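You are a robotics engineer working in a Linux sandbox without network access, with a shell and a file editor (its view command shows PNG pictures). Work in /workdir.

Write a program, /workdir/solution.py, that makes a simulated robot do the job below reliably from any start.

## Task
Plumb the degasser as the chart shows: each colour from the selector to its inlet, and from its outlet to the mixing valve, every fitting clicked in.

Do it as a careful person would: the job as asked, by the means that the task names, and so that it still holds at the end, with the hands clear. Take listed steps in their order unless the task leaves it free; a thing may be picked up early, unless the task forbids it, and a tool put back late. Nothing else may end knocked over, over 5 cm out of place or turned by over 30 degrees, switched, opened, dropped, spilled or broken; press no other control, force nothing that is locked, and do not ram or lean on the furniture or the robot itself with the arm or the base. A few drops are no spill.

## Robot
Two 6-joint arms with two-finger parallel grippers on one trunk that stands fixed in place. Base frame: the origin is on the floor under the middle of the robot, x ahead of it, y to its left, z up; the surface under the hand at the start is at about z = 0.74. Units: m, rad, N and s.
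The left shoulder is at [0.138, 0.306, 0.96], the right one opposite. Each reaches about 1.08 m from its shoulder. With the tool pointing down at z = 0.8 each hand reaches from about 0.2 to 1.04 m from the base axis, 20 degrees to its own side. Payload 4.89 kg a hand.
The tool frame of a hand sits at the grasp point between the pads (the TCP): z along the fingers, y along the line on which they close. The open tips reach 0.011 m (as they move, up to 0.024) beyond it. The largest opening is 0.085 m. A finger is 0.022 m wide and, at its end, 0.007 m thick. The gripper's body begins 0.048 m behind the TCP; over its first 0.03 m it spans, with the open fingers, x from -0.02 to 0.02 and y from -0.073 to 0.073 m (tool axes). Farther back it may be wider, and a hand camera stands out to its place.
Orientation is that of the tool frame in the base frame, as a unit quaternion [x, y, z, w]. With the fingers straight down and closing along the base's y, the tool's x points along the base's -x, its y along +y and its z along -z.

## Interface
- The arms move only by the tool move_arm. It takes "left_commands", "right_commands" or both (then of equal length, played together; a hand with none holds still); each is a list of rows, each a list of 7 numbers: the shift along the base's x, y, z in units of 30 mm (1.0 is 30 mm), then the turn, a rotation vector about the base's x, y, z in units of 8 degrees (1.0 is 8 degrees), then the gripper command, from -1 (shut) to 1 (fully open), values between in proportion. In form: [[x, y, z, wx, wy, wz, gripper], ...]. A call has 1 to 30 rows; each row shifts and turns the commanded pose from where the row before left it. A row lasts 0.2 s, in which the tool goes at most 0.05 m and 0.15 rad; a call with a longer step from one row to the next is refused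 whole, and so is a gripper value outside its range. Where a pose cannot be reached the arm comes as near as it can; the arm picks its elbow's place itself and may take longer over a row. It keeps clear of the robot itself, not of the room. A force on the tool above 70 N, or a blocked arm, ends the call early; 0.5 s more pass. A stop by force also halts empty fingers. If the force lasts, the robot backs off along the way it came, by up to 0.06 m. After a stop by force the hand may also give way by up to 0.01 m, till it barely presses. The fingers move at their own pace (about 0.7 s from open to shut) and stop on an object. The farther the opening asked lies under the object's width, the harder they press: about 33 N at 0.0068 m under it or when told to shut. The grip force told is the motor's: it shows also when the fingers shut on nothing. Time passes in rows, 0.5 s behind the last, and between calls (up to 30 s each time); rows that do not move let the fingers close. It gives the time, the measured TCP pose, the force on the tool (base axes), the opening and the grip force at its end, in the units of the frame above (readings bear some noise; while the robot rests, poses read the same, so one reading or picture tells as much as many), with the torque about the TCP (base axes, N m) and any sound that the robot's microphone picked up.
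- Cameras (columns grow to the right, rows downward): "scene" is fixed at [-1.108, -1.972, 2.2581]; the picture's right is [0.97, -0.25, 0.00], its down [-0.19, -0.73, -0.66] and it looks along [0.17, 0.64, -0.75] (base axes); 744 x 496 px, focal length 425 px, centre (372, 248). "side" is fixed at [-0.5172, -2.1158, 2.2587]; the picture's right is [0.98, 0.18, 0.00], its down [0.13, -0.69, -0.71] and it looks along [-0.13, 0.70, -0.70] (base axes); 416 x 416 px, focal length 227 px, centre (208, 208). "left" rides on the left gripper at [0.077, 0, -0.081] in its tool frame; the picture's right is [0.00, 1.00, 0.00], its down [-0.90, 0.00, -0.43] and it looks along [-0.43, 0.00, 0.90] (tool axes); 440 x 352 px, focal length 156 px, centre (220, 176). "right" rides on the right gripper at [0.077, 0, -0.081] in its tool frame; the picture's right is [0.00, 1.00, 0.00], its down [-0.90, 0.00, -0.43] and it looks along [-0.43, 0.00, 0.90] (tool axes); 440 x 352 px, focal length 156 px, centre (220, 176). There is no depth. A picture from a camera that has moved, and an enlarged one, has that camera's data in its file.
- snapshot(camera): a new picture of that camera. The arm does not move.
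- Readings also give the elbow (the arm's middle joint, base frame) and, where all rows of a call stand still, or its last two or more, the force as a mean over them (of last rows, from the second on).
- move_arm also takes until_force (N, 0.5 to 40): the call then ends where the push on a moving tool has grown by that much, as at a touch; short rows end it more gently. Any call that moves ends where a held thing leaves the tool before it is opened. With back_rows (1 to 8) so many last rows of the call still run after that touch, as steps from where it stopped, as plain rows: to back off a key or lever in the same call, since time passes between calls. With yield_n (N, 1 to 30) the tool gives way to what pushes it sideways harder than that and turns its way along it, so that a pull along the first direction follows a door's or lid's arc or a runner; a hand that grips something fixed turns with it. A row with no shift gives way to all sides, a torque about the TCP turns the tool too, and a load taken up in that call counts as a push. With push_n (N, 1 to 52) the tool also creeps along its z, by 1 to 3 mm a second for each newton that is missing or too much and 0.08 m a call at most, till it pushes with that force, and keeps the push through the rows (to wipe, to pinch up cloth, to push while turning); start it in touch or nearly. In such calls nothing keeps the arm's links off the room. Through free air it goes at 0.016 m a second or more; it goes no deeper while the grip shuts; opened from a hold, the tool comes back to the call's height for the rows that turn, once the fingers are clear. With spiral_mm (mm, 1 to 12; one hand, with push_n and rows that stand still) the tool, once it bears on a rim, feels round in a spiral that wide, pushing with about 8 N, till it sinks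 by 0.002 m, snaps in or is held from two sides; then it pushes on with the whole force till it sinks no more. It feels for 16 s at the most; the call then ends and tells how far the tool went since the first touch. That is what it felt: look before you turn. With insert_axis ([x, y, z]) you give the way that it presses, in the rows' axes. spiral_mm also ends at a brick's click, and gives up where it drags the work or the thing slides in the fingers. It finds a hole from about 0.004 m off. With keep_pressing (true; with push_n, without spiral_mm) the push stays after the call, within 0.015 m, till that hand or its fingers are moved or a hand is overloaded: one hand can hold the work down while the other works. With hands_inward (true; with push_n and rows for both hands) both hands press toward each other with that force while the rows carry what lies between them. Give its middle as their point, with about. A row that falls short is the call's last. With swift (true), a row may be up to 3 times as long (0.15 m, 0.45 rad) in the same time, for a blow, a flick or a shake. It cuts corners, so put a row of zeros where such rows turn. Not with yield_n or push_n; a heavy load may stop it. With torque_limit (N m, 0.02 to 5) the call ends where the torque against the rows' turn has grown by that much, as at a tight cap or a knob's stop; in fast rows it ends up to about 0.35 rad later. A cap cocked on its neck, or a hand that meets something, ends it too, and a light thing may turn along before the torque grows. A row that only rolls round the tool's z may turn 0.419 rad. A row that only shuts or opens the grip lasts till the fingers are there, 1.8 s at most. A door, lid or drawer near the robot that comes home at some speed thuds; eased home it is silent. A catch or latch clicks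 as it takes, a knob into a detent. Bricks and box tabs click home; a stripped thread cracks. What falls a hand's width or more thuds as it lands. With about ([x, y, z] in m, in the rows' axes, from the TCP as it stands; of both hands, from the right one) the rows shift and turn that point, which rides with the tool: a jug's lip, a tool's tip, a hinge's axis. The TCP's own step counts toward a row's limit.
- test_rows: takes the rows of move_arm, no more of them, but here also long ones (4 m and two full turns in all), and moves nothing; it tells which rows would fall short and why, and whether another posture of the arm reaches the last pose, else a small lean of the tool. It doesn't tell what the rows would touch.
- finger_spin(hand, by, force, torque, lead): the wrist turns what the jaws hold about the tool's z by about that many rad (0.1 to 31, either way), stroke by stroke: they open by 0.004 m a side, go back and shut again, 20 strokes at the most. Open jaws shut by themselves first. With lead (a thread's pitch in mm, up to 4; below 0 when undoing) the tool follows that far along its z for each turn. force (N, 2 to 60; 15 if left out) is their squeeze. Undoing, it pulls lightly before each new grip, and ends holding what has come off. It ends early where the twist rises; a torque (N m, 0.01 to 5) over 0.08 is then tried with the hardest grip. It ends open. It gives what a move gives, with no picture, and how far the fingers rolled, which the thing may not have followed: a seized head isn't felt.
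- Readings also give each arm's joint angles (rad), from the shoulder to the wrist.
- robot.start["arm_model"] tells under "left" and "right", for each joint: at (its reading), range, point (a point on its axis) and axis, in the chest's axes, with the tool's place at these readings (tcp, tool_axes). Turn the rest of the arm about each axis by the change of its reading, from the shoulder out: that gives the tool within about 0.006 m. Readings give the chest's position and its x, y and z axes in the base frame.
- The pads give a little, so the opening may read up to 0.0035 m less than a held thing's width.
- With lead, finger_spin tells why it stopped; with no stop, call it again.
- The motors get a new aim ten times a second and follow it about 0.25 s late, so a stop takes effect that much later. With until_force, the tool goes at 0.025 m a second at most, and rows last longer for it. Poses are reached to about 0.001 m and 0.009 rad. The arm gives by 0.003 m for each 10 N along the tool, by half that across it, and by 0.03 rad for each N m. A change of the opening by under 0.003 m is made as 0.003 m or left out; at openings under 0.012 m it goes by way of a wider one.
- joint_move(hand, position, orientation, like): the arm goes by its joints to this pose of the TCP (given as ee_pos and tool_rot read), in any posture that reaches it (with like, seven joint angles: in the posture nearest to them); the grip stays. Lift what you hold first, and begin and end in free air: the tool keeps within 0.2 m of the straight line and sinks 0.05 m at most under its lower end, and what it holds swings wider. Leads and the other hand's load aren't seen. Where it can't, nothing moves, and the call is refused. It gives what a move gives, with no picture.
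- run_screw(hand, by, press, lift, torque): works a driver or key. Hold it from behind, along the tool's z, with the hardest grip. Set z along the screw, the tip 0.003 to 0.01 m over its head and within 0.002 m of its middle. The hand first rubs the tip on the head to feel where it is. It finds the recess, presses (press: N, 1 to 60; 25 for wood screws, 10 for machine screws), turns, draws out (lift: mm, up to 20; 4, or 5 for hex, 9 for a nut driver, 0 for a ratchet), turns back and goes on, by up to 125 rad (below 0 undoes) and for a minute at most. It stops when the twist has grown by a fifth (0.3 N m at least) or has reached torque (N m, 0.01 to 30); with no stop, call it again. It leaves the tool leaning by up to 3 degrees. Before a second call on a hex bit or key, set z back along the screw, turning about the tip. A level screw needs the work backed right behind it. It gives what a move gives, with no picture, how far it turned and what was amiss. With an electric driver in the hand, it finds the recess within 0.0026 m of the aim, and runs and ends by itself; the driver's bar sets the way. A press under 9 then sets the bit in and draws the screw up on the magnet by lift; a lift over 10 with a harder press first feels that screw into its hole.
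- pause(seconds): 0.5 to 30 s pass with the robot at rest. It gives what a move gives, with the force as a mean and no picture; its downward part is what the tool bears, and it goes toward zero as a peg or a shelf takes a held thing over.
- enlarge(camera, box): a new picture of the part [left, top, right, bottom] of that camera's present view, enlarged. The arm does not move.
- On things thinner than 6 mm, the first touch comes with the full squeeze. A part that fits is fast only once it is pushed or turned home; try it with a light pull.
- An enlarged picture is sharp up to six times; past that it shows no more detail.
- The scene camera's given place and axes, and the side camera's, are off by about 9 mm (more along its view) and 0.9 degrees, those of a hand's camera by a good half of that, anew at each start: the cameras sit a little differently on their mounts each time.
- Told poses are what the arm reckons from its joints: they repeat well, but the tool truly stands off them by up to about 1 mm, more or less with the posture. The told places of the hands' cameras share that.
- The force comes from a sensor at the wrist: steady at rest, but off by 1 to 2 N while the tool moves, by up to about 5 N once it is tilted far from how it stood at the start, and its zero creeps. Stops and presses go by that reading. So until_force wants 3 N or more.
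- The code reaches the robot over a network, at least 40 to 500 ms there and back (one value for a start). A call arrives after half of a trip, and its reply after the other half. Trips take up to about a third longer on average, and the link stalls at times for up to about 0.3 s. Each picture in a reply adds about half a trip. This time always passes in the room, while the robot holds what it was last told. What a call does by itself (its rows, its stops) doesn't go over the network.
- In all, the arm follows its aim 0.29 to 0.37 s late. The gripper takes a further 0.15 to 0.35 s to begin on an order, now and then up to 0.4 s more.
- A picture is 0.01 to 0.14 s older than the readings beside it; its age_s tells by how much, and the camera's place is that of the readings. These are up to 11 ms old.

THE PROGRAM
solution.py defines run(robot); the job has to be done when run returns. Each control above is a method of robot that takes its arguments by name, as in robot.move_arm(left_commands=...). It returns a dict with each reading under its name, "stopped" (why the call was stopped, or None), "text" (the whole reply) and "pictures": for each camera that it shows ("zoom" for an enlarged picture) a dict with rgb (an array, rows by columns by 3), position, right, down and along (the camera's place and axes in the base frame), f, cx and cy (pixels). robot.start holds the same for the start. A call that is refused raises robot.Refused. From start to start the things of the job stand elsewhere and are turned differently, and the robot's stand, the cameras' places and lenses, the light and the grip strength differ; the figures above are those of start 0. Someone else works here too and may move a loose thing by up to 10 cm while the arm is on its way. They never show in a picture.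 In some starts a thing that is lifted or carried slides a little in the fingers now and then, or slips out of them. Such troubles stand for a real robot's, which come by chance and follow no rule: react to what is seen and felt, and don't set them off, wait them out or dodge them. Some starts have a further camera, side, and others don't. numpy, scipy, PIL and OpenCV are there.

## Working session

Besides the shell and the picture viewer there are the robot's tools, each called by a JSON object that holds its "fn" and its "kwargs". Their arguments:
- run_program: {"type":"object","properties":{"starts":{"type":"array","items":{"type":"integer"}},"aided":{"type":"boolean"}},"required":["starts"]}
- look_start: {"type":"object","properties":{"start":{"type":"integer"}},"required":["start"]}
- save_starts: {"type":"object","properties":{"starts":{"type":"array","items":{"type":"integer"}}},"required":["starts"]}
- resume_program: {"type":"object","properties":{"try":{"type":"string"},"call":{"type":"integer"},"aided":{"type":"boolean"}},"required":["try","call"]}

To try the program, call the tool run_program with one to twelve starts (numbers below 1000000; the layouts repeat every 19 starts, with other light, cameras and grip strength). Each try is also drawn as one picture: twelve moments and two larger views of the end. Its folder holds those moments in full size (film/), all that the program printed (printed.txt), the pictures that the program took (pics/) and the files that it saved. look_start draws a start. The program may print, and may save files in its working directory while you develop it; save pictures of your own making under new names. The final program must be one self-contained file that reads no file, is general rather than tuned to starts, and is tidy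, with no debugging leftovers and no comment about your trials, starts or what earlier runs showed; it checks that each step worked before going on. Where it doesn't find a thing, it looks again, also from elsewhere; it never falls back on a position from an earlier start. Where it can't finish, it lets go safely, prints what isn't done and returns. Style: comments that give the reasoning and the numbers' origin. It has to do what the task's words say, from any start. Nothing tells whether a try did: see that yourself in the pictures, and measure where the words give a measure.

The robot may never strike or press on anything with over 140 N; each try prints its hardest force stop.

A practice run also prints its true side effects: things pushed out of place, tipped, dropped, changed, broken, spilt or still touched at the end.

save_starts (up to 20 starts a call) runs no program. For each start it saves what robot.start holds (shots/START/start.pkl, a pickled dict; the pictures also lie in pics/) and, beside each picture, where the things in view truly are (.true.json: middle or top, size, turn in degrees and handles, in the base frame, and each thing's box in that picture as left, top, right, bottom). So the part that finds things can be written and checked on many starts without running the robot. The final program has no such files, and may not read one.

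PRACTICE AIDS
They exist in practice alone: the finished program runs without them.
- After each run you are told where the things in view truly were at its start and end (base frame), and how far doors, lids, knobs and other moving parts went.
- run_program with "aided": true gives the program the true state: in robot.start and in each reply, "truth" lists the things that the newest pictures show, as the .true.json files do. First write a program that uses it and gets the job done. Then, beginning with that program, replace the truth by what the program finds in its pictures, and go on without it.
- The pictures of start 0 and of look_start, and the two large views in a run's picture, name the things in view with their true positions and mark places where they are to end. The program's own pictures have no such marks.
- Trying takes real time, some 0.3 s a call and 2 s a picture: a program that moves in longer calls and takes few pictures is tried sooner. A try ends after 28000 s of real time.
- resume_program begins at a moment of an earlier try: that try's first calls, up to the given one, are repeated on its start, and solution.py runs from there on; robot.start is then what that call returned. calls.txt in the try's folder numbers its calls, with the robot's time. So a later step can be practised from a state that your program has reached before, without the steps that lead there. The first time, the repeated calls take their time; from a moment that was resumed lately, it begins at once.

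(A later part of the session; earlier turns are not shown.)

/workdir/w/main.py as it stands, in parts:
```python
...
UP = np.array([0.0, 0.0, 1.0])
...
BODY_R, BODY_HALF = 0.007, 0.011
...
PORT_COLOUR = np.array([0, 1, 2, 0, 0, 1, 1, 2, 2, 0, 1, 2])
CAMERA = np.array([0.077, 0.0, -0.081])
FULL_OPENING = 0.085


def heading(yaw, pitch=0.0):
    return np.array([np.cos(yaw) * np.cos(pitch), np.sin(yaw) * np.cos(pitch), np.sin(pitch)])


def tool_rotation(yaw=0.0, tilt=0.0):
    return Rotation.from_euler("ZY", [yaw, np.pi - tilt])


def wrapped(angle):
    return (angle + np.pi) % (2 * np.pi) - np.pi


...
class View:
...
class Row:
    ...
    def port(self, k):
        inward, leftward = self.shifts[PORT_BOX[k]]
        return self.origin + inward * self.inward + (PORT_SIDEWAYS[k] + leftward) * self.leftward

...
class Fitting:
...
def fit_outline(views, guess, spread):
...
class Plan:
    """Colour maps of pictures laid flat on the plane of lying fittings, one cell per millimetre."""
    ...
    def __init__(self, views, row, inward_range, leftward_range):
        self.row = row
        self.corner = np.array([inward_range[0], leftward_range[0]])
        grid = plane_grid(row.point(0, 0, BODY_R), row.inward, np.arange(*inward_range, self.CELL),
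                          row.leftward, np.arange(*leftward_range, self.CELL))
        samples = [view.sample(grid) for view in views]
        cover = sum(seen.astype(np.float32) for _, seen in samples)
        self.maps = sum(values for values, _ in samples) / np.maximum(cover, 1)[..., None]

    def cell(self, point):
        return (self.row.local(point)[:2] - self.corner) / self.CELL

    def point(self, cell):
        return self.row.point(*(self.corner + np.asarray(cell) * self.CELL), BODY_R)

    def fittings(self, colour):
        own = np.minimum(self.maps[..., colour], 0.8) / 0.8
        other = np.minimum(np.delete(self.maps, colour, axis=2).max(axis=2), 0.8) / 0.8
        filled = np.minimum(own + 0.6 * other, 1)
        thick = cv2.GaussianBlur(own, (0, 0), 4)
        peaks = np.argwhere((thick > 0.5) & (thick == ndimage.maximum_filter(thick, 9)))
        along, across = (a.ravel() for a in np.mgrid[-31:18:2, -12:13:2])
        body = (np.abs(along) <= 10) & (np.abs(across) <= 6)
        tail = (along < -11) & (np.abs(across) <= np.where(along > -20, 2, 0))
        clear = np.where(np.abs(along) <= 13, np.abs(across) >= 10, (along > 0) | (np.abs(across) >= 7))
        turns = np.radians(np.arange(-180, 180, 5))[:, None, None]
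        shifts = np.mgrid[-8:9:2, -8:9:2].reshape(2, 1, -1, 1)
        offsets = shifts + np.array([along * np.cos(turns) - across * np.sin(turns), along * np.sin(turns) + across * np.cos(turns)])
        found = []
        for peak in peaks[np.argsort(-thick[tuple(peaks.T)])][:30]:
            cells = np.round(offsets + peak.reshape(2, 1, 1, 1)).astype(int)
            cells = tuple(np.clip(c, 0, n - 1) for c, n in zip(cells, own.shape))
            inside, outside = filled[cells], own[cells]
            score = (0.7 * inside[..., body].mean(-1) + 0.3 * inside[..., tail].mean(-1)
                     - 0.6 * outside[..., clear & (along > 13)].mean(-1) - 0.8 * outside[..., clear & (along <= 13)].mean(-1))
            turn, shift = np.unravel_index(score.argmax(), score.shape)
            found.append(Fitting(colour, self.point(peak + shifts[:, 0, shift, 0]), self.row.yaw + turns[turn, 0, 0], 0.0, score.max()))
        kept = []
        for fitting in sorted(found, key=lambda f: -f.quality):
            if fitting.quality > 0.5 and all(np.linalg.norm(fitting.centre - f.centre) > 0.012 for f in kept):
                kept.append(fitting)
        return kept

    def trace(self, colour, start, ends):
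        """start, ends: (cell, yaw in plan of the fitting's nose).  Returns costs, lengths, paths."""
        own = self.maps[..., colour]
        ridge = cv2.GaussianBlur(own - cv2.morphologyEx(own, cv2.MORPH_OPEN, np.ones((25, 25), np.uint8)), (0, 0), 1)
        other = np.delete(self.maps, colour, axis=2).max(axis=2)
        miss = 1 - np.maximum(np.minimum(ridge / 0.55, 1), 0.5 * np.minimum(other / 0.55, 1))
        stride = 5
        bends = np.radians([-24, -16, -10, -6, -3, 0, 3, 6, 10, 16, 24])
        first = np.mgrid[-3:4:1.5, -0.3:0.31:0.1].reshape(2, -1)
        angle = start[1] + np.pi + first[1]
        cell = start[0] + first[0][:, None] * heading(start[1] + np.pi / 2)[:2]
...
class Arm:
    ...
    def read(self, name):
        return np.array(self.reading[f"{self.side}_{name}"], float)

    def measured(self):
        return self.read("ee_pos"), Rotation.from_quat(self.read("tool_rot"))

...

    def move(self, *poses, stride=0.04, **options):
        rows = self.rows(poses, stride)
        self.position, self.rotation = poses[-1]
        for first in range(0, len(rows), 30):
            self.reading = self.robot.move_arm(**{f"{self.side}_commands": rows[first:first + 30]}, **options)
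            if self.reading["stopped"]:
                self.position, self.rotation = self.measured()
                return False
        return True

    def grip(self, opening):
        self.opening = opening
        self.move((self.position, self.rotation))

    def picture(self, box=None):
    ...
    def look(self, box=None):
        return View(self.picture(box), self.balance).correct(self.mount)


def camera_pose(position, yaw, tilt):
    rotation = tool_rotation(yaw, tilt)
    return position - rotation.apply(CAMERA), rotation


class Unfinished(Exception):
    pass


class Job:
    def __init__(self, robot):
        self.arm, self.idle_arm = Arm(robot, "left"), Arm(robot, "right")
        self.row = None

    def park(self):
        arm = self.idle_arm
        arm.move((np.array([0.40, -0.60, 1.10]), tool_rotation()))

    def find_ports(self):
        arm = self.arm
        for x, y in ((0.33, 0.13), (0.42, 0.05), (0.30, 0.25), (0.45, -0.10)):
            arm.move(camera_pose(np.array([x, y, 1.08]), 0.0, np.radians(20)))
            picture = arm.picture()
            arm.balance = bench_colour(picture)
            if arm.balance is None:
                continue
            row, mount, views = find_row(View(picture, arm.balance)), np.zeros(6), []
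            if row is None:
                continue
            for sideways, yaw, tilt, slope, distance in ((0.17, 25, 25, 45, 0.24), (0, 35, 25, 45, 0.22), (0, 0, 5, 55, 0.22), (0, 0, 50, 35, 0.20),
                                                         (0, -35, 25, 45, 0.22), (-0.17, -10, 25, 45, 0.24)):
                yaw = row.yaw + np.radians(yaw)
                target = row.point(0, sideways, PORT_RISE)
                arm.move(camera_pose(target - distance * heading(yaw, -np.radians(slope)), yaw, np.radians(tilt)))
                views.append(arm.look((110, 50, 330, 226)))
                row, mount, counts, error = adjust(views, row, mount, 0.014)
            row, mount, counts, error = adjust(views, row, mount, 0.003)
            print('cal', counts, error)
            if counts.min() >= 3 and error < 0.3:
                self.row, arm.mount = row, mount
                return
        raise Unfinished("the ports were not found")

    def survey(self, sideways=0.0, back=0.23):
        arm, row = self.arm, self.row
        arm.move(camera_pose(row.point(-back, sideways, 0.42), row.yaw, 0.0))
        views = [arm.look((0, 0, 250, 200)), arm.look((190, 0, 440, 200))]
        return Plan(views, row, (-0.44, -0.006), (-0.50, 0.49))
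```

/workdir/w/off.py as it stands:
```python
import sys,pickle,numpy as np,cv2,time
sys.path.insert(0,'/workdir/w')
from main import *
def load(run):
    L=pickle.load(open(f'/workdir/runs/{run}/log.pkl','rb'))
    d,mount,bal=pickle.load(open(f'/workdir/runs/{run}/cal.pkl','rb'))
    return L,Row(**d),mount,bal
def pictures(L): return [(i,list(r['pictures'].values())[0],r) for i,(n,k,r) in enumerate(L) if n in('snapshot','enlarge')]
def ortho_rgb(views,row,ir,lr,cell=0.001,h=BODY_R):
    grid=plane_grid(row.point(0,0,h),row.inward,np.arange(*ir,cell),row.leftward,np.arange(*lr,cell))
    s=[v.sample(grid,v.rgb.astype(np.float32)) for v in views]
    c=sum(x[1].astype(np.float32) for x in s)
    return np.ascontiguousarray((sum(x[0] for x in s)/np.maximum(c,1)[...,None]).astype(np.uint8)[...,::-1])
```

View /tmp/a0.png

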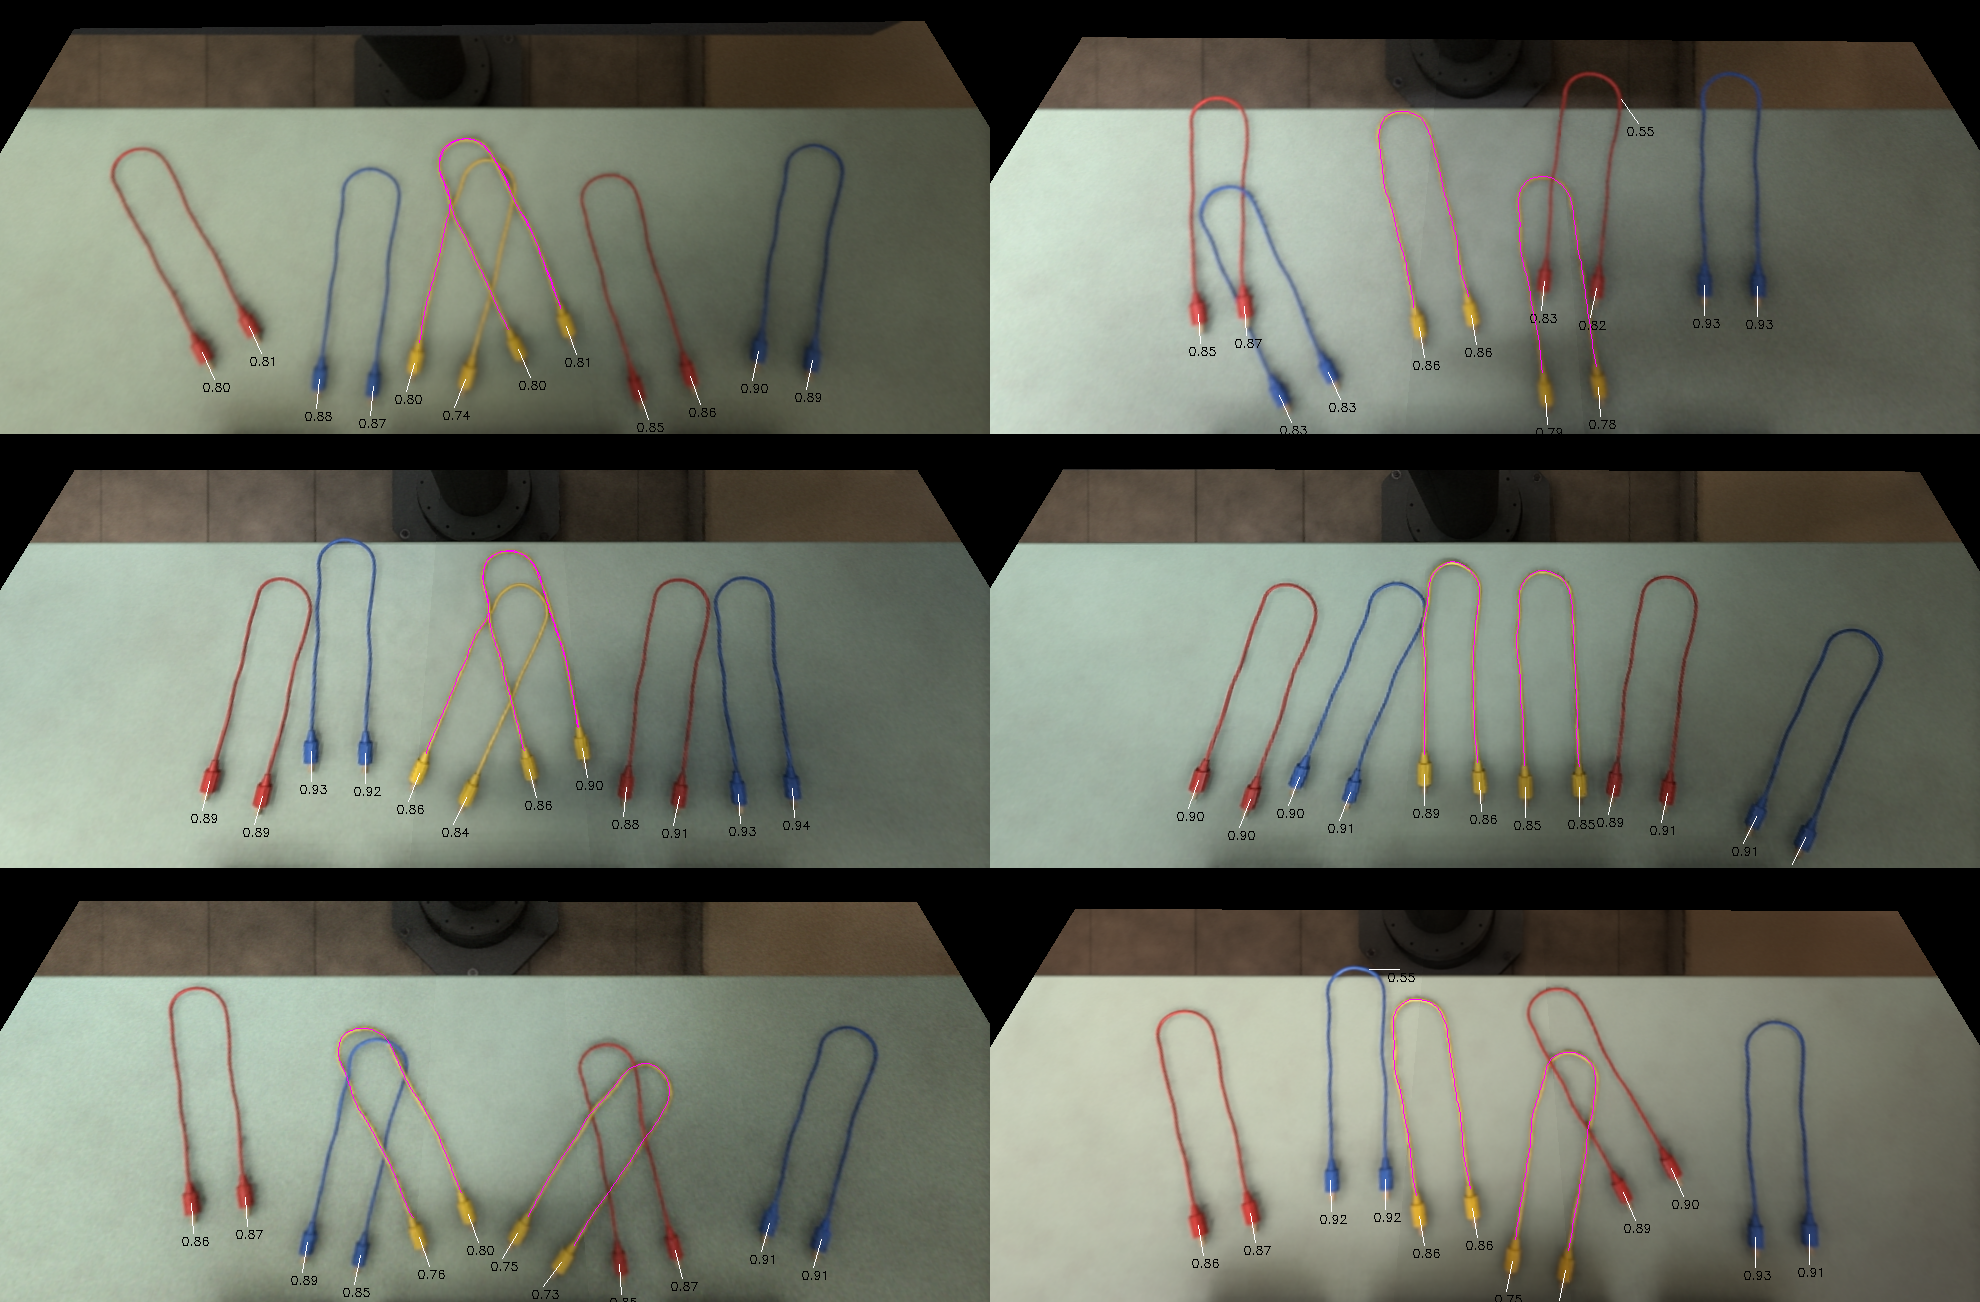

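View /tmp/a1.png

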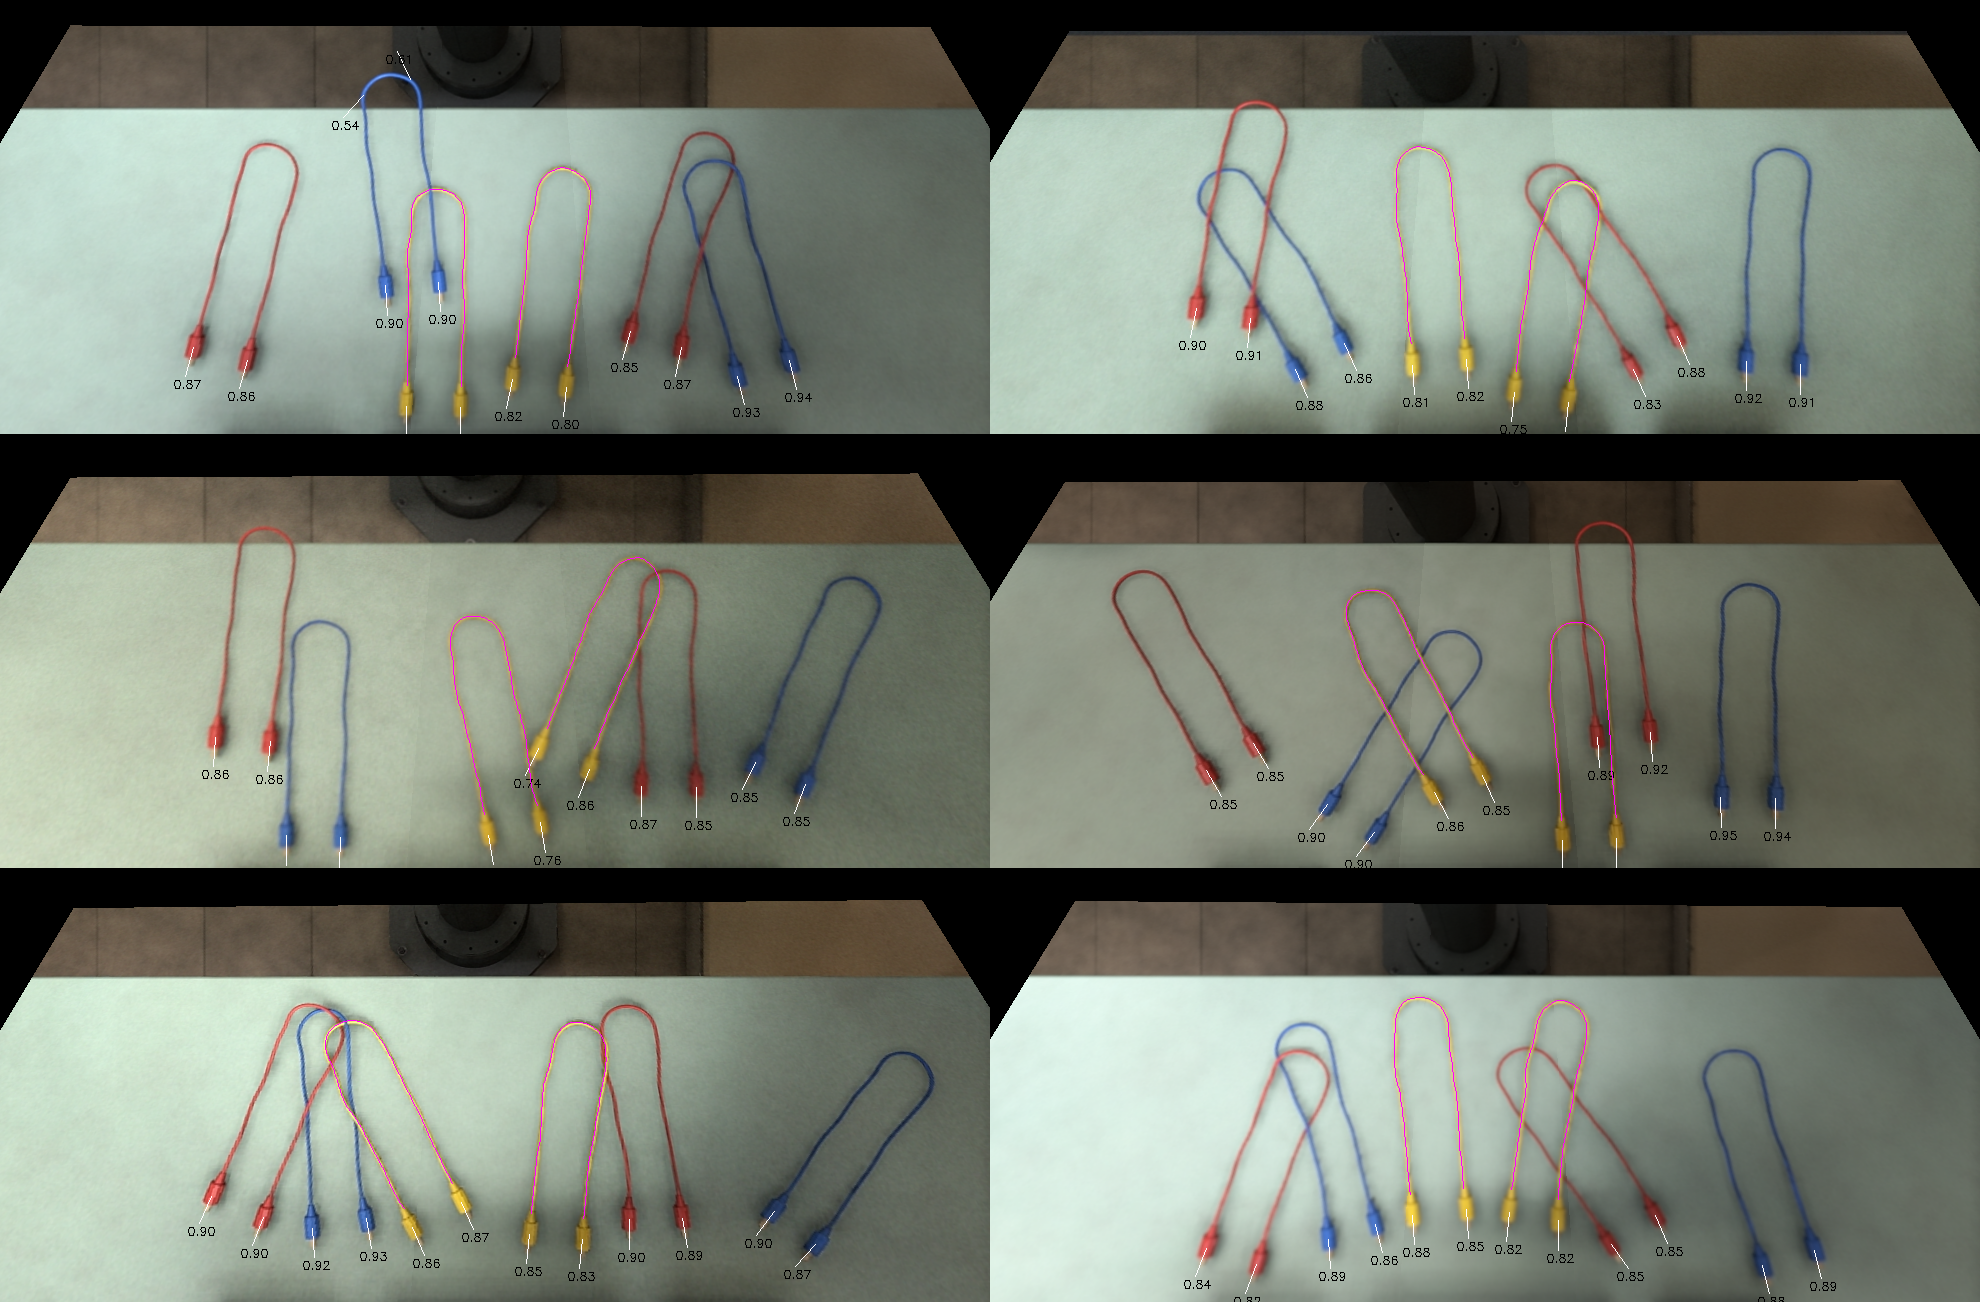

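```bash
cd /workdir && cat runs/006_start0/solution.py | sed -n '/^def run/,$p' | head -120; python3 - <<'E'
import pickle
L=pickle.load(open('/workdir/runs/009_start0/log.pkl','rb'))
r=L[-1][2]
print({k:v for k,v in r.items() if k not in('pictures','truth','text')}); print(r['text'])
print(L[-2][2].keys(), L[-2][2]['truth'][:2])
print(L[0][2]['arm_model']['left'])
E
```

```text
def run(robot):
    b = B(robot); h = 'right'
    t = 15; F = np.array([0.508, 0.137, 0.747]); a = -16
    R = rz(a) * ry(-t) * DOWN
    off = np.array([0, 0, 0.0203]) + (ry(-t) * DOWN).inv().apply([0.004, 0, 0])
    p = F - R.apply(off)
    b.go(h, p + [0, 0, 0.06], R, g=W(0.028), hold=1, tag='above')
    b.go(h, p, R, step=0.015, hold=1, tag='down')
    r = b.go(h, g=-1, hold=2, tag='shut')
    R = ry(-t) * DOWN
    port = np.array([0.573, 0.1509, 0.787])
    b.go(h, p + [0, 0, 0.04], tag='lift')
    q = port - [0.021, 0, 0] - R.apply(off)
    print('q', q)
    for dy, dz in [(0,0),(0,1),(0,2),(0,3),(0,4),(0,-1),(0,-2),(0,-3),(0,-4),(1,0),(2,0),(3,0),(-1,0),(-2,0),(-3,0),(0,6)]:
        o = np.array([0, dy, dz]) / 1000
        b.go(h, q + o - [0.005, 0, 0], R, hold=1, tag='front')
        r = b.go(h, q + o + [0.007, 0, 0], R, step=0.002, hold=1, until_force=9, tag='probe %d %d' % (dy, dz))
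        print('RES', dy, dz, ((b.pose(h)[0] - q) * 1000).round(1), r['right_ft_force'], bool(r['stopped']))
        b.go(h, q + o - [0.005, 0, 0], R, tag='out')
    b.zoom(h, [180, 175, 260, 239])
    o = np.array([0, 0.002, 0.003])
    b.go(h, q + o - [0.002, 0, 0], R, hold=1, tag='front')
    r = b.go(h, hold=5, push_n=26, spiral_mm=5, insert_axis=[1, 0, 0], tag='spiral'); extra(r); print(r['text'])
    b.zoom(h, [180, 175, 260, 239])
    r = b.go(h, hold=2, tag='still')
    r = b.go(h, b.cmd[h][0] - [0.002, 0, 0], hold=2, tag='back')
    r = b.go(h, b.cmd[h][0] - [0.002, 0, 0], hold=2, tag='back')
    r = b.go(h, g=W(0.024), hold=2, tag='open'); extra(r)
    b.go(h, b.cmd[h][0] + [-0.015, 0, 0.06], tag='up')
    b.zoom(h, [165, 140, 275, 228])
{'stopped': None, 'clock': 26.1, 'left_ee_pos': [0.4197, 0.1709, 1.0799], 'left_tool_rot': [0.002, 1.0, 0.0, 0.001], 'left_ft_force': [0.0, 0.0, 0.0], 'left_mean force': [-0.09, -0.14, 0.28], 'left_ft_torque': [0.01, 0.02, -0.01], 'left_grip_width': 0.0, 'left_grip_force': 23.6, 'left_joint angles': [0.295, -0.169, 0.0, 1.887, 1.719, 1.573, 0.291], 'left_elbow': [-0.0098, 0.434, 1.379], 'right_ee_pos': [0.3999, -0.6, 1.1002], 'right_tool_rot': [0.0, 1.0, 0.001, 0.0], 'right_ft_force': [0.3, 0.3, -0.3], 'right_mean force': [0.22, 0.08, -0.21], 'right_ft_torque': [-0.04, 0.03, 0.0], 'right_grip_width': 0.0852, 'right_grip_force': 0.1, 'right_joint angles': [-0.843, -0.312, 0.0, 1.939, 1.627, 1.571, -0.843], 'right_elbow': [-0.022, -0.3181, 1.364], "left joints allow a turn about the tool's z of": [3.316, -2.618], 'chest position': [-0.0, 0.0001, 0.9601], 'chest axes': [[1.0, 0.0, 0.0], [0.0, 1.0, 0.0], [0.0, 0.0, 1.0]]}
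clock: 26.1
left_ee_pos: [0.4197, 0.1709, 1.0799]
left_tool_rot: [0.002, 1.0, 0.0, 0.001]
left_ft_force: [0.0, 0.0, 0.0]
left_mean force: [-0.09, -0.14, 0.28]
left_ft_torque: [0.01, 0.02, -0.01]
left_grip_width: 0.0
left_grip_force: 23.6
left_joint angles: [0.295, -0.169, 0.0, 1.887, 1.719, 1.573, 0.291]
left_elbow: [-0.0098, 0.434, 1.379]
right_ee_pos: [0.3999, -0.6, 1.1002]
right_tool_rot: [0.0, 1.0, 0.001, 0.0]
right_ft_force: [0.3, 0.3, -0.3]
right_mean force: [0.22, 0.08, -0.21]
right_ft_torque: [-0.04, 0.03, 0.0]
right_grip_width: 0.0852
right_grip_force: 0.1
right_joint angles: [-0.843, -0.312, 0.0, 1.939, 1.627, 1.571, -0.843]
right_elbow: [-0.022, -0.3181, 1.364]
left joints allow a turn about the tool's z of: [3.316, -2.618]
chest position: [-0.0, 0.0001, 0.9601]
chest axes: [[1.0, 0.0, 0.0], [0.0, 1.0, 0.0], [0.0, 0.0, 1.0]]
dict_keys(['stopped', 'text', '1.76 times; it has an f, cx and cy of its own', 'truth', 'pictures']) [{'name': 'red tube', 'centre': [0.396, 0.298, 0.743], 'corners': [[0.312, 0.297, 0.742], [0.321, 0.255, 0.742], [0.502, 0.301, 0.747], [0.487, 0.353, 0.747]], 'top_z': 0.747}, {'name': 'red fitting', 'centre': [0.506, 0.358, 0.747], 'size': [0.014, 0.014, 0.042], 'yaw': 106.0, 'tilt': 90, 'foot_top_z': [0.74, 0.754]}]
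{'at': [-0.59882, -0.36495, 0.0, 2.10207, 1.73782, 1.57045, -0.59865], 'range': [[-2.96706, 2.96706], [-1.65806, 1.95477], [0.0, 0.0], [0.03491, 2.86234], [-1.15192, 4.76475], [-2.96706, 2.96706], [-3.05433, 3.05433]], 'point': [[0.06, 0.42, 0.0], [0.1378, 0.306, 0.0], [0.1378, 0.306, 0.0], [-0.0614, 0.3287, 0.397], [0.258, 0.5466, 0.3321], [0.3295, 0.4417, 0.3321], [0.4122, 0.4981, 0.2322]], 'axis': [[0.0, 0.0, -1.0], [-0.5636, 0.826, 0.0], [0.0, 0.0, 0.0], [-0.5636, 0.826, 0.0], [0.5636, -0.826, 0.0], [0.826, 0.5636, 0.0008], [-0.0008, -0.0002, 1.0]], 'slides': [False, False, False, False, False, False, False], 'tcp': [0.4123, 0.4981, 0.0901], 'tool_axes': [[-1.0, -0.0002, -0.0008], [-0.0002, 1.0, 0.0002], [0.0008, 0.0002, -1.0]]}
```

```bash
cd /workdir && python3 - <<'E'
s=open('w/main.py').read()
s=s.replace("            print('cal', counts, error)\n","")
s=s.replace("FULL_OPENING = 0.085\n","""FULL_OPENING = 0.085
LINES = ((0, 3), (5, 1), (11, 8), (6, 10), (7, 2), (4, 9))
TILT = np.radians(15)
HOLD = np.array([0.0, 0.0, 0.0203]) + 0.004 * np.array([-np.cos(TILT), 0.0, np.sin(TILT)])
""")
s=s.replace("fitting.quality > 0.5 and","fitting.quality > 0.62 and")
s=s.replace('''        self.maps = sum(values for values, _ in samples) / np.maximum(cover, 1)[..., None]
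''','''        self.maps = sum(values for values, _ in samples) / np.maximum(cover, 1)[..., None]
        self.eye = views[0].position
''')
s=s.replace('''    def cell(self, point):
        return (self.row.local(point)[:2] - self.corner) / self.CELL
''','''    def cell(self, point):
        eye, point = self.row.local(self.eye), self.row.local(point)
        flat = eye + (point - eye) * (eye[2] - BODY_R) / (eye[2] - point[2])
        return (flat[:2] - self.corner) / self.CELL
''')
s=s.replace('''        """start, ends: (cell, yaw in plan of the fitting's nose).  Returns costs, lengths, paths."""
''','''        start, *ends = [(self.cell(f.tail), f.yaw - self.row.yaw) for f in (start, *ends)]
''')
s=s.replace('''    def move(self, *poses, stride=0.04, **options):
        rows = self.rows(poses, stride)
''','''    def move(self, *poses, stride=0.04, rest=0, **options):
        rows = self.rows(poses + poses[-1:] * rest, stride)
''')
s=s.replace('''        self.move((self.position, self.rotation))
''','''        self.move((self.position, self.rotation), rest=2)
''')
s=s.replace('''        self.row = None

''','''        self.row = None
        self.seated = set()
        self.tubes = {}

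''')
s+='''
    def seat(self, port):
        return Fitting(PORT_COLOUR[port], self.row.port(port) - BODY_HALF * self.row.inward, self.row.yaw)

    def choose(self, plan, port, mate):
        colour = PORT_COLOUR[port]
        seated = [k for k in self.seated if PORT_COLOUR[k] == colour]
        loose = plan.fittings(colour)[:4 - len(seated)]
        note('loose', [(mm(self.row.local(f.centre)[:2], 0), round(np.degrees(f.yaw)), round(f.quality, 2)) for f in loose])
        if len(loose) + len(seated) < 4:
            return None
        ends = loose + [self.seat(mate)] * (mate in self.seated)
        if len(ends) == 4:
            traces = [plan.trace(colour, f, ends) for f in ends]

            def cost(i, j):
                f, g = ends[i], ends[j]
                offset = g.centre - f.centre
                beside = ((np.linalg.norm(offset) - 0.054) / 0.005) ** 2 + (offset @ f.axis / 0.008) ** 2 + (wrapped(f.yaw - g.yaw) / 0.1) ** 2
                moved = min((sum(min(np.linalg.norm(a.centre - b.centre), 0.04) for a, b in zip((f, g), order))
                             for tube in self.tubes.get(colour, ()) for order in (tube, tube[::-1])), default=0)
                return min(traces[i][j][0], traces[j][i][0], 80) + min(beside, 20) + moved / 0.002
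            options = (((0, 3), (1, 2)), ((1, 3), (0, 2)), ((2, 3), (0, 1)))
            note('pairing', [[round(cost(*p)) for p in o] for o in options], [[round(min(traces[p[0]][p[1]][0], traces[p[1]][p[0]][0])) for p in o] for o in options])
            pairs = min(options, key=lambda option: sum(cost(*pair) for pair in option))
            tubes = [[ends[i] for i in pair] for pair in pairs]
            if mate not in self.seated:
                tubes.sort(key=lambda tube: (1 if min(port, mate) < 3 else -1) * -sum(self.row.local(f.centre)[1] for f in tube))
        else:
            tubes = [ends]
        if mate not in self.seated:
            tubes[0].sort(key=lambda f: (1 if port < mate else -1) * -self.row.local(f.centre)[1])
        self.tubes[colour] = tubes
        return tubes[0][0]

    def around(self, point, size):
        view = View(self.arm.robot.start["pictures"]["left"], (1, 1, 1))
        position, rotation = self.arm.measured()
        axes = np.array([[0, 1, 0], [-0.903, 0, -0.43], [-0.43, 0, 0.903]])
        local = axes @ (rotation.inv().apply(point - position) - CAMERA)
        middle = view.centre + view.f * local[:2] / local[2]
        half = np.array([1, 0.8]) * max(view.f * size / 2 / local[2], 37)
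        corner = np.clip(middle - half, 0, np.array([440, 352]) - 2 * half)
        return self.arm.look((*corner, *(corner + 2 * half)))

    def refind(self, view, fitting):
        inward, leftward, _ = self.row.local(fitting.centre)
        plan = Plan([view], self.row, (inward - 0.07, min(inward + 0.07, -0.004)), (leftward - 0.07, leftward + 0.07))
        near = [f for f in plan.fittings(fitting.colour) if np.linalg.norm(f.centre - fitting.centre) < 0.012]
        return near[0] if near else None

    def pick(self, fitting):
        arm, row = self.arm, self.row
        arm.opening = 0.028
        arm.move(camera_pose(fitting.centre + 0.23 * UP, fitting.yaw, 0.0), rest=1)
        above = self.around(fitting.centre, 0.13)
        fitting = self.refind(above, fitting)
        if fitting is None:
            note('gone from above')
            return False
        arm.move(hold_pose(fitting.centre + 0.12 * UP, fitting.yaw), hold_pose(fitting.centre + 0.06 * UP, fitting.yaw), rest=1)
        slanted = self.around(fitting.centre, 0.11)
        if self.refind(slanted, fitting) is None:
            note('gone from slant')
            return False
        fitting = fit_outline([above, slanted], fitting, np.array([0.005, 0.005, 0.003, 0.2, 0.1]))
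        note('lying', mm(row.local(fitting.centre)), deg(fitting.yaw), deg(fitting.pitch), round(fitting.quality, 2), truth(arm.robot, fitting.centre, row))
        centre = row.point(*row.local(fitting.centre)[:2], BODY_R)
        arm.move(hold_pose(centre + 0.02 * UP, fitting.yaw), stride=0.02)
        if not arm.move(hold_pose(centre, fitting.yaw), stride=0.005, until_force=5, rest=1):
            note('touch', mm(arm.position - hold_pose(centre, fitting.yaw)[0]), arm.read('ft_force'))
            arm.move((arm.position + 0.0007 * UP, arm.rotation))
        arm.grip(0)
        note('grip', mm(arm.read('grip_width')), arm.read('grip_force'), arm.read('mean force'))
        if not 0.011 < arm.read("grip_width") < 0.0155:
            arm.grip(0.028)
            arm.move((arm.position + 0.1 * UP, arm.rotation))
            return False
        self.held = fitting.colour
        self.in_hand()
        arm.move((arm.position + 0.085 * UP, arm.rotation), stride=0.02)
        return True

    def in_hand(self):
        arm = self.arm
        position, rotation = arm.measured()
        axis = rotation.apply([-np.cos(TILT), 0, np.sin(TILT)])
        guess = Fitting(self.held, position + rotation.apply(HOLD), np.arctan2(axis[1], axis[0]))
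        view = self.around(guess.centre, 0.06)
        found = fit_outline([view], guess, np.array([0.003, 0.003, 0.003, 0.1, 0.15]))
        note('hand', mm(tool_rotation(guess.yaw + np.pi, np.pi).inv().apply(found.centre - guess.centre) * [-1, -1, 1]), deg(found.yaw - guess.yaw), deg(found.pitch), round(found.quality, 2),
             'true', truth(arm.robot, guess.centre, self.row, guess))
        return found.centre - guess.centre

    def insert(self, port):
        arm, row = self.arm, self.row
        seat = self.seat(port).centre

        def pose(short, rise=0.0):
            return hold_pose(seat - short * row.inward + rise * UP, row.yaw)
        arm.move(pose(0.06, 0.045), stride=0.025)
        arm.move(pose(0.06, 0.025), rest=1)
        if arm.read("grip_width") < 0.011:
            note('lost')
            arm.grip(0.028)
            arm.move(pose(0.08, 0.12))
            return False
        self.in_hand()
        arm.move(pose(0.016, 0.02), pose(0.014), stride=0.015, rest=1)
        arm.move(pose(0.003), stride=0.002, until_force=9, rest=1)

        def depth():
            return (arm.measured()[0] - pose(0.010)[0]) @ row.inward
        note('probe', mm(depth()), arm.read('ft_force'), arm.reading['stopped'], arm.reading.get('heard'))
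        clicked = False
        if depth() > 0.0025:
            for short in (-0.001, -0.003, -0.005, -0.007):
                arm.move(pose(short), stride=0.001, rest=2)
                note('push', mm(short), mm(depth()), arm.read('mean force'), arm.reading.get('heard'), mm(arm.read('grip_width')))
                if "snap" in str(arm.reading.get("heard")):
                    clicked = True
                    break
        if clicked:
            arm.move((arm.measured()[0], arm.rotation), stride=0.002, rest=2)
            note('eased', mm(depth()), arm.read('mean force'))
            arm.grip(0.024)
            arm.move((arm.position + 0.03 * UP - 0.008 * row.inward, arm.rotation), pose(0.03, 0.09), stride=0.02)
            return True
        arm.move(pose(0.02), stride=0.005)
        self.in_hand()
        arm.move(pose(0.06, 0.025), pose(0.09, 0.025), pose(0.09, -0.039), stride=0.02)
        arm.grip(0.028)
        arm.move(pose(0.09, 0.08))
        return False

    def plug(self, port, mate):
        for attempt in range(4):
            note('== port', port, 'attempt', attempt, 'call', len(self.arm.robot.log))
            fitting = self.choose(self.survey(), port, mate)
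            if fitting is not None and self.pick(fitting) and self.insert(port):
                self.seated.add(port)
                self.tubes[fitting.colour][0][0] = self.seat(port)
                return
        raise Unfinished(f"port {port}")

    def run(self):
        self.park()
        self.find_ports()
        keep_calibration(self)
        for first, second in LINES:
            self.plug(first, second)
            self.plug(second, first)
        self.survey()
'''
s=s.replace('''class Unfinished(''','''def hold_pose(centre, yaw):
    rotation = tool_rotation(yaw, TILT)
    return centre - rotation.apply(HOLD), rotation


class Unfinished(''')
open('w/main.py','w').write(s)
E
cat > w/dbg.py <<'E'


# ======== development only
import pickle, time
class Tap:
    def __init__(s, robot):
        s.r = robot; s.start = robot.start; s.Refused = robot.Refused; s.log = [('start', {}, {k: v for k, v in robot.start.items() if k != 'pictures'})]; s.t0 = time.time()
    def __getattr__(s, name):
        def call(**kw):
            r = getattr(s.r, name)(**kw)
            s.log.append((name, kw, r))
            if r.get('heard') and 'snap' not in str(r['heard']): note('HEARD', r['heard'], len(s.log) - 1)
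            if r.get('stopped') and 'until_force' not in kw: note('STOPPED', r['stopped'], len(s.log) - 1)
            return r
        return call
    def save(s):
        for _, _, r in s.log:
            for p in r.get('pictures', {}).values():
                p['jpg'] = cv2.imencode('.png', p.pop('rgb'))[1]
        pickle.dump(s.log, open('log.pkl', 'wb')); note('real', round(time.time() - s.t0), 'cpu', round(time.process_time()))
def note(*a):
    with open('notes.txt', 'a') as f: print(*a, file=f)
def mm(v, n=1): return np.round(np.array(v) * 1000, n).tolist()
def deg(a): return round(float(np.degrees(a)), 1)
def keep_calibration(j): pickle.dump((j.row.__dict__, j.arm.mount, j.arm.balance), open('cal.pkl', 'wb'))
def truth(robot, near, row, ref=None):
    T = [t for t in robot.log[-1][2].get('truth', []) if 'fitting' in t['name']]
    if not T: return ''
    t = min(T, key=lambda t: np.linalg.norm(t['centre'] - near))
    if ref is None: return mm(row.local(np.array(t['centre']))), t.get('yaw', 0) - 90, t.get('tilt')
    d = np.array(t['centre']) - ref.centre
    return mm([d @ heading(ref.yaw), d @ heading(ref.yaw + np.pi / 2), d[2]]), round(t.get('yaw', 0) - 90 - deg(ref.yaw)), t.get('tilt')
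def run(robot):
    robot = Tap(robot)
    try:
        j = Job(robot); j.run(); print('all done')
    except Unfinished as e:
        print('UNFINISHED', e)
    finally:
        robot.save()
E
sed -i 's/^    d,mount,bal=pickle/    for _,_,r in L:\n        for p in r.get("pictures",{}).values():\n            if "jpg" in p: p["rgb"]=cv2.imdecode(p.pop("jpg"),1)\n    d,mount,bal=pickle/' w/off.py
cat w/main.py w/dbg.py > solution.py; python3 -m py_compile solution.py; df -h /workdir | tail -1; python3 - <<'E'
import pickle
for s in (0,1,2,3,4,5,6,7):
    p=pickle.load(open(f'/workdir/shots/{s}/start.pkl','rb'))['pictures']['left']
    print(p['f'],p['cx'],p['cy'],p['rgb'].shape)
E
```

```text
/dev/vda        252G  1.9G   80G   3% /
156.4 220.0 176.0 (352, 440, 3)
156.4 220.0 176.0 (352, 440, 3)
156.4 220.0 176.0 (352, 440, 3)
156.4 220.0 176.0 (352, 440, 3)
156.4 220.0 176.0 (352, 440, 3)
156.4 220.0 176.0 (352, 440, 3)
156.4 220.0 176.0 (352, 440, 3)
156.4 220.0 176.0 (352, 440, 3)
```

{"fn": "run_program", "kwargs": {"starts": [0,5,9,17], "aided": true}}

```text
start 0: the program ran to its end; ended at 528 s after 349 calls; force stops 0; side effects: none; picture: runs/010_start0/film.png
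truly, at the start (base frame, m): red tube middle [0.396, 0.298, 0.743]; red fitting middle [0.506, 0.358, 0.747], turned 106.0 degrees; red fitting middle [0.521, 0.307, 0.747], turned 106.0 degrees; yellow tube middle [0.356, 0.162, 0.744]; yellow fitting middle [0.457, 0.236, 0.747], turned 109.0 degrees; yellow fitting middle [0.48, 0.187, 0.747], turned 115.0 degrees; blue tube middle [0.367, 0.476, 0.743]; blue fitting middle [0.492, 0.482, 0.747], turned 80.0 degrees; blue fitting middle [0.483, 0.429, 0.747], turned 80.0 degrees; red tube middle [0.364, -0.163, 0.743]; red fitting middle [0.458, -0.08, 0.747], turned 119.0 degrees; red fitting middle [0.484, -0.128, 0.747], turned 119.0 degrees; yellow tube middle [0.382, 0.141, 0.743]; yellow fitting middle [0.508, 0.137, 0.747], turned 74.0 degrees; yellow fitting middle [0.493, 0.086, 0.747], turned 79.0 degrees; blue tube middle [0.392, 0.031, 0.743]
truly, at the end (base frame, m): red tube middle [0.45, 0.349, 0.764]; red fitting middle [0.562, 0.432, 0.789], turned 90.0 degrees; red fitting middle [0.561, 0.265, 0.788], turned 90.0 degrees; yellow tube middle [0.453, 0.292, 0.763]; yellow fitting middle [0.562, 0.396, 0.788], turned 90.0 degrees; yellow fitting middle [0.562, 0.189, 0.788], turned 90.0 degrees; blue tube middle [0.458, 0.237, 0.764]; blue fitting middle [0.561, 0.36, 0.788], turned 90.0 degrees; blue fitting middle [0.562, 0.113, 0.788], turned 89.0 degrees; red tube middle [0.458, 0.105, 0.765]; red fitting middle [0.561, 0.227, 0.788], turned 90.0 degrees; red fitting middle [0.562, -0.02, 0.788], turned 90.0 degrees; yellow tube middle [0.453, 0.047, 0.761]; yellow fitting middle [0.562, 0.151, 0.788], turned 90.0 degrees; yellow fitting middle [0.562, -0.056, 0.787], turned 90.0 degrees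; blue tube middle [0.452, 0.001, 0.764]
all done

start 5: the program ran to its end; ended at 771 s after 430 calls; force stops 1, the hardest at 70 N; side effects: none; picture: runs/010_start5/film.png
truly, at the start (base frame, m): red tube middle [0.365, 0.239, 0.743]; red fitting middle [0.49, 0.247, 0.747], turned 81.0 degrees; red fitting middle [0.482, 0.194, 0.747], turned 81.0 degrees; yellow tube middle [0.361, 0.128, 0.743]; yellow fitting middle [0.482, 0.159, 0.747], turned 92.0 degrees; yellow fitting middle [0.484, 0.105, 0.747], turned 92.0 degrees; blue tube middle [0.414, 0.41, 0.743]; blue fitting middle [0.537, 0.385, 0.747], turned 66.0 degrees; blue fitting middle [0.515, 0.335, 0.747], turned 66.0 degrees; red tube middle [0.37, -0.156, 0.743]; red fitting middle [0.495, -0.169, 0.747], turned 71.0 degrees; red fitting middle [0.478, -0.221, 0.747], turned 71.0 degrees; yellow tube middle [0.353, 0.031, 0.743]; yellow fitting middle [0.479, 0.059, 0.747], turned 96.0 degrees; yellow fitting middle [0.471, 0.004, 0.747], turned 90.0 degrees; blue tube middle [0.367, -0.05, 0.743]
truly, at the end (base frame, m): red tube middle [0.427, 0.149, 0.759]; red fitting middle [0.445, 0.098, 0.747], turned -124.0 degrees; red fitting middle [0.561, 0.165, 0.788], turned 92.0 degrees; yellow tube middle [0.468, 0.163, 0.761]; yellow fitting middle [0.561, 0.295, 0.788], turned 92.0 degrees; yellow fitting middle [0.562, 0.089, 0.788], turned 90.0 degrees; blue tube middle [0.46, 0.142, 0.764]; blue fitting middle [0.562, 0.26, 0.788], turned 90.0 degrees; blue fitting middle [0.562, 0.013, 0.788], turned 90.0 degrees; red tube middle [0.46, -0.005, 0.763]; red fitting middle [0.562, 0.127, 0.788], turned 90.0 degrees; red fitting middle [0.562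, -0.12, 0.788], turned 90.0 degrees; yellow tube middle [0.457, -0.05, 0.755]; yellow fitting middle [0.561, 0.051, 0.787], turned 91.0 degrees; yellow fitting middle [0.562, -0.156, 0.788], turned 90.0 degrees; blue tube middle [0.462, -0.086, 0.762]
all done

start 9: the program ran to its end; ended at 661 s after 352 calls; force stops 0; side effects: none; picture: runs/010_start9/film.png
truly, at the start (base frame, m): red tube middle [0.436, 0.217, 0.744]; red fitting middle [0.531, 0.301, 0.747], turned 118.0 degrees; red fitting middle [0.556, 0.252, 0.747], turned 118.0 degrees; yellow tube middle [0.508, 0.19, 0.743]; yellow fitting middle [0.633, 0.196, 0.747], turned 80.0 degrees; yellow fitting middle [0.624, 0.142, 0.747], turned 80.0 degrees; blue tube middle [0.477, 0.409, 0.743]; blue fitting middle [0.598, 0.44, 0.747], turned 92.0 degrees; blue fitting middle [0.6, 0.386, 0.747], turned 92.0 degrees; red tube middle [0.465, -0.175, 0.743]; red fitting middle [0.578, -0.119, 0.747], turned 104.0 degrees; red fitting middle [0.591, -0.172, 0.747], turned 104.0 degrees; yellow tube middle [0.454, 0.057, 0.743]; yellow fitting middle [0.571, 0.102, 0.747], turned 98.0 degrees; yellow fitting middle [0.579, 0.049, 0.747], turned 98.0 degrees; blue tube middle [0.422, -0.015, 0.743]
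truly, at the end (base frame, m): red tube middle [0.553, 0.14, 0.756]; red fitting middle [0.519, 0.253, 0.75], turned 163.0 degrees; red fitting middle [0.545, 0.24, 0.747], turned -33.0 degrees; yellow tube middle [0.558, 0.227, 0.758]; yellow fitting middle [0.661, 0.346, 0.787], turned 92.0 degrees; yellow fitting middle [0.661, 0.139, 0.788], turned 90.0 degrees; blue tube middle [0.506, 0.225, 0.744]; blue fitting middle [0.592, 0.395, 0.747], turned 158.0 degrees; blue fitting middle [0.575, 0.066, 0.749], turned 62.0 degrees; red tube middle [0.465, -0.175, 0.743]; red fitting middle [0.578, -0.12, 0.747], turned 104.0 degrees; red fitting middle [0.591, -0.172, 0.747], turned 104.0 degrees; yellow tube middle [0.555, 0.0, 0.758]; yellow fitting middle [0.662, 0.101, 0.787], turned 91.0 degrees; yellow fitting middle [0.662, -0.106, 0.788], turned 90.0 degrees; blue tube middle [0.548, -0.06, 0.762]
UNFINISHED port 7

start 17: the program ran to its end; ended at 604 s after 330 calls; force stops 0; side effects: none; picture: runs/010_start17/film.png
truly, at the start (base frame, m): red tube middle [0.442, 0.144, 0.743]; red fitting middle [0.528, 0.235, 0.747], turned 120.0 degrees; red fitting middle [0.558, 0.189, 0.747], turned 123.0 degrees; yellow tube middle [0.407, 0.131, 0.744]; yellow fitting middle [0.533, 0.138, 0.747], turned 87.0 degrees; yellow fitting middle [0.523, 0.089, 0.747], turned 81.0 degrees; blue tube middle [0.453, 0.333, 0.743]; blue fitting middle [0.563, 0.394, 0.747], turned 107.0 degrees; blue fitting middle [0.578, 0.343, 0.747], turned 107.0 degrees; red tube middle [0.453, -0.147, 0.743]; red fitting middle [0.576, -0.162, 0.747], turned 75.0 degrees; red fitting middle [0.56, -0.212, 0.747], turned 72.0 degrees; yellow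 tube middle [0.403, 0.006, 0.743]; yellow fitting middle [0.522, 0.046, 0.747], turned 96.0 degrees; yellow fitting middle [0.527, -0.007, 0.747], turned 96.0 degrees; blue tube middle [0.427, -0.1, 0.743]
truly, at the end (base frame, m): red tube middle [0.494, 0.124, 0.753]; red fitting middle [0.572, 0.025, 0.747], turned 70.0 degrees; red fitting middle [0.612, 0.165, 0.788], turned 90.0 degrees; yellow tube middle [0.506, 0.182, 0.763]; yellow fitting middle [0.612, 0.296, 0.788], turned 90.0 degrees; yellow fitting middle [0.612, 0.089, 0.788], turned 90.0 degrees; blue tube middle [0.51, 0.146, 0.762]; blue fitting middle [0.612, 0.26, 0.788], turned 90.0 degrees; blue fitting middle [0.612, 0.013, 0.787], turned 90.0 degrees; red tube middle [0.51, -0.006, 0.762]; red fitting middle [0.612, 0.127, 0.788], turned 90.0 degrees; red fitting middle [0.612, -0.12, 0.788], turned 90.0 degrees; yellow tube middle [0.485, 0.028, 0.764]; yellow fitting middle [0.612, 0.051, 0.787], turned 90.0 degrees; yellow fitting middle [0.559, -0.055, 0.747], turned 78.0 degrees; blue tube middle [0.513, -0.086, 0.761]
all done
```

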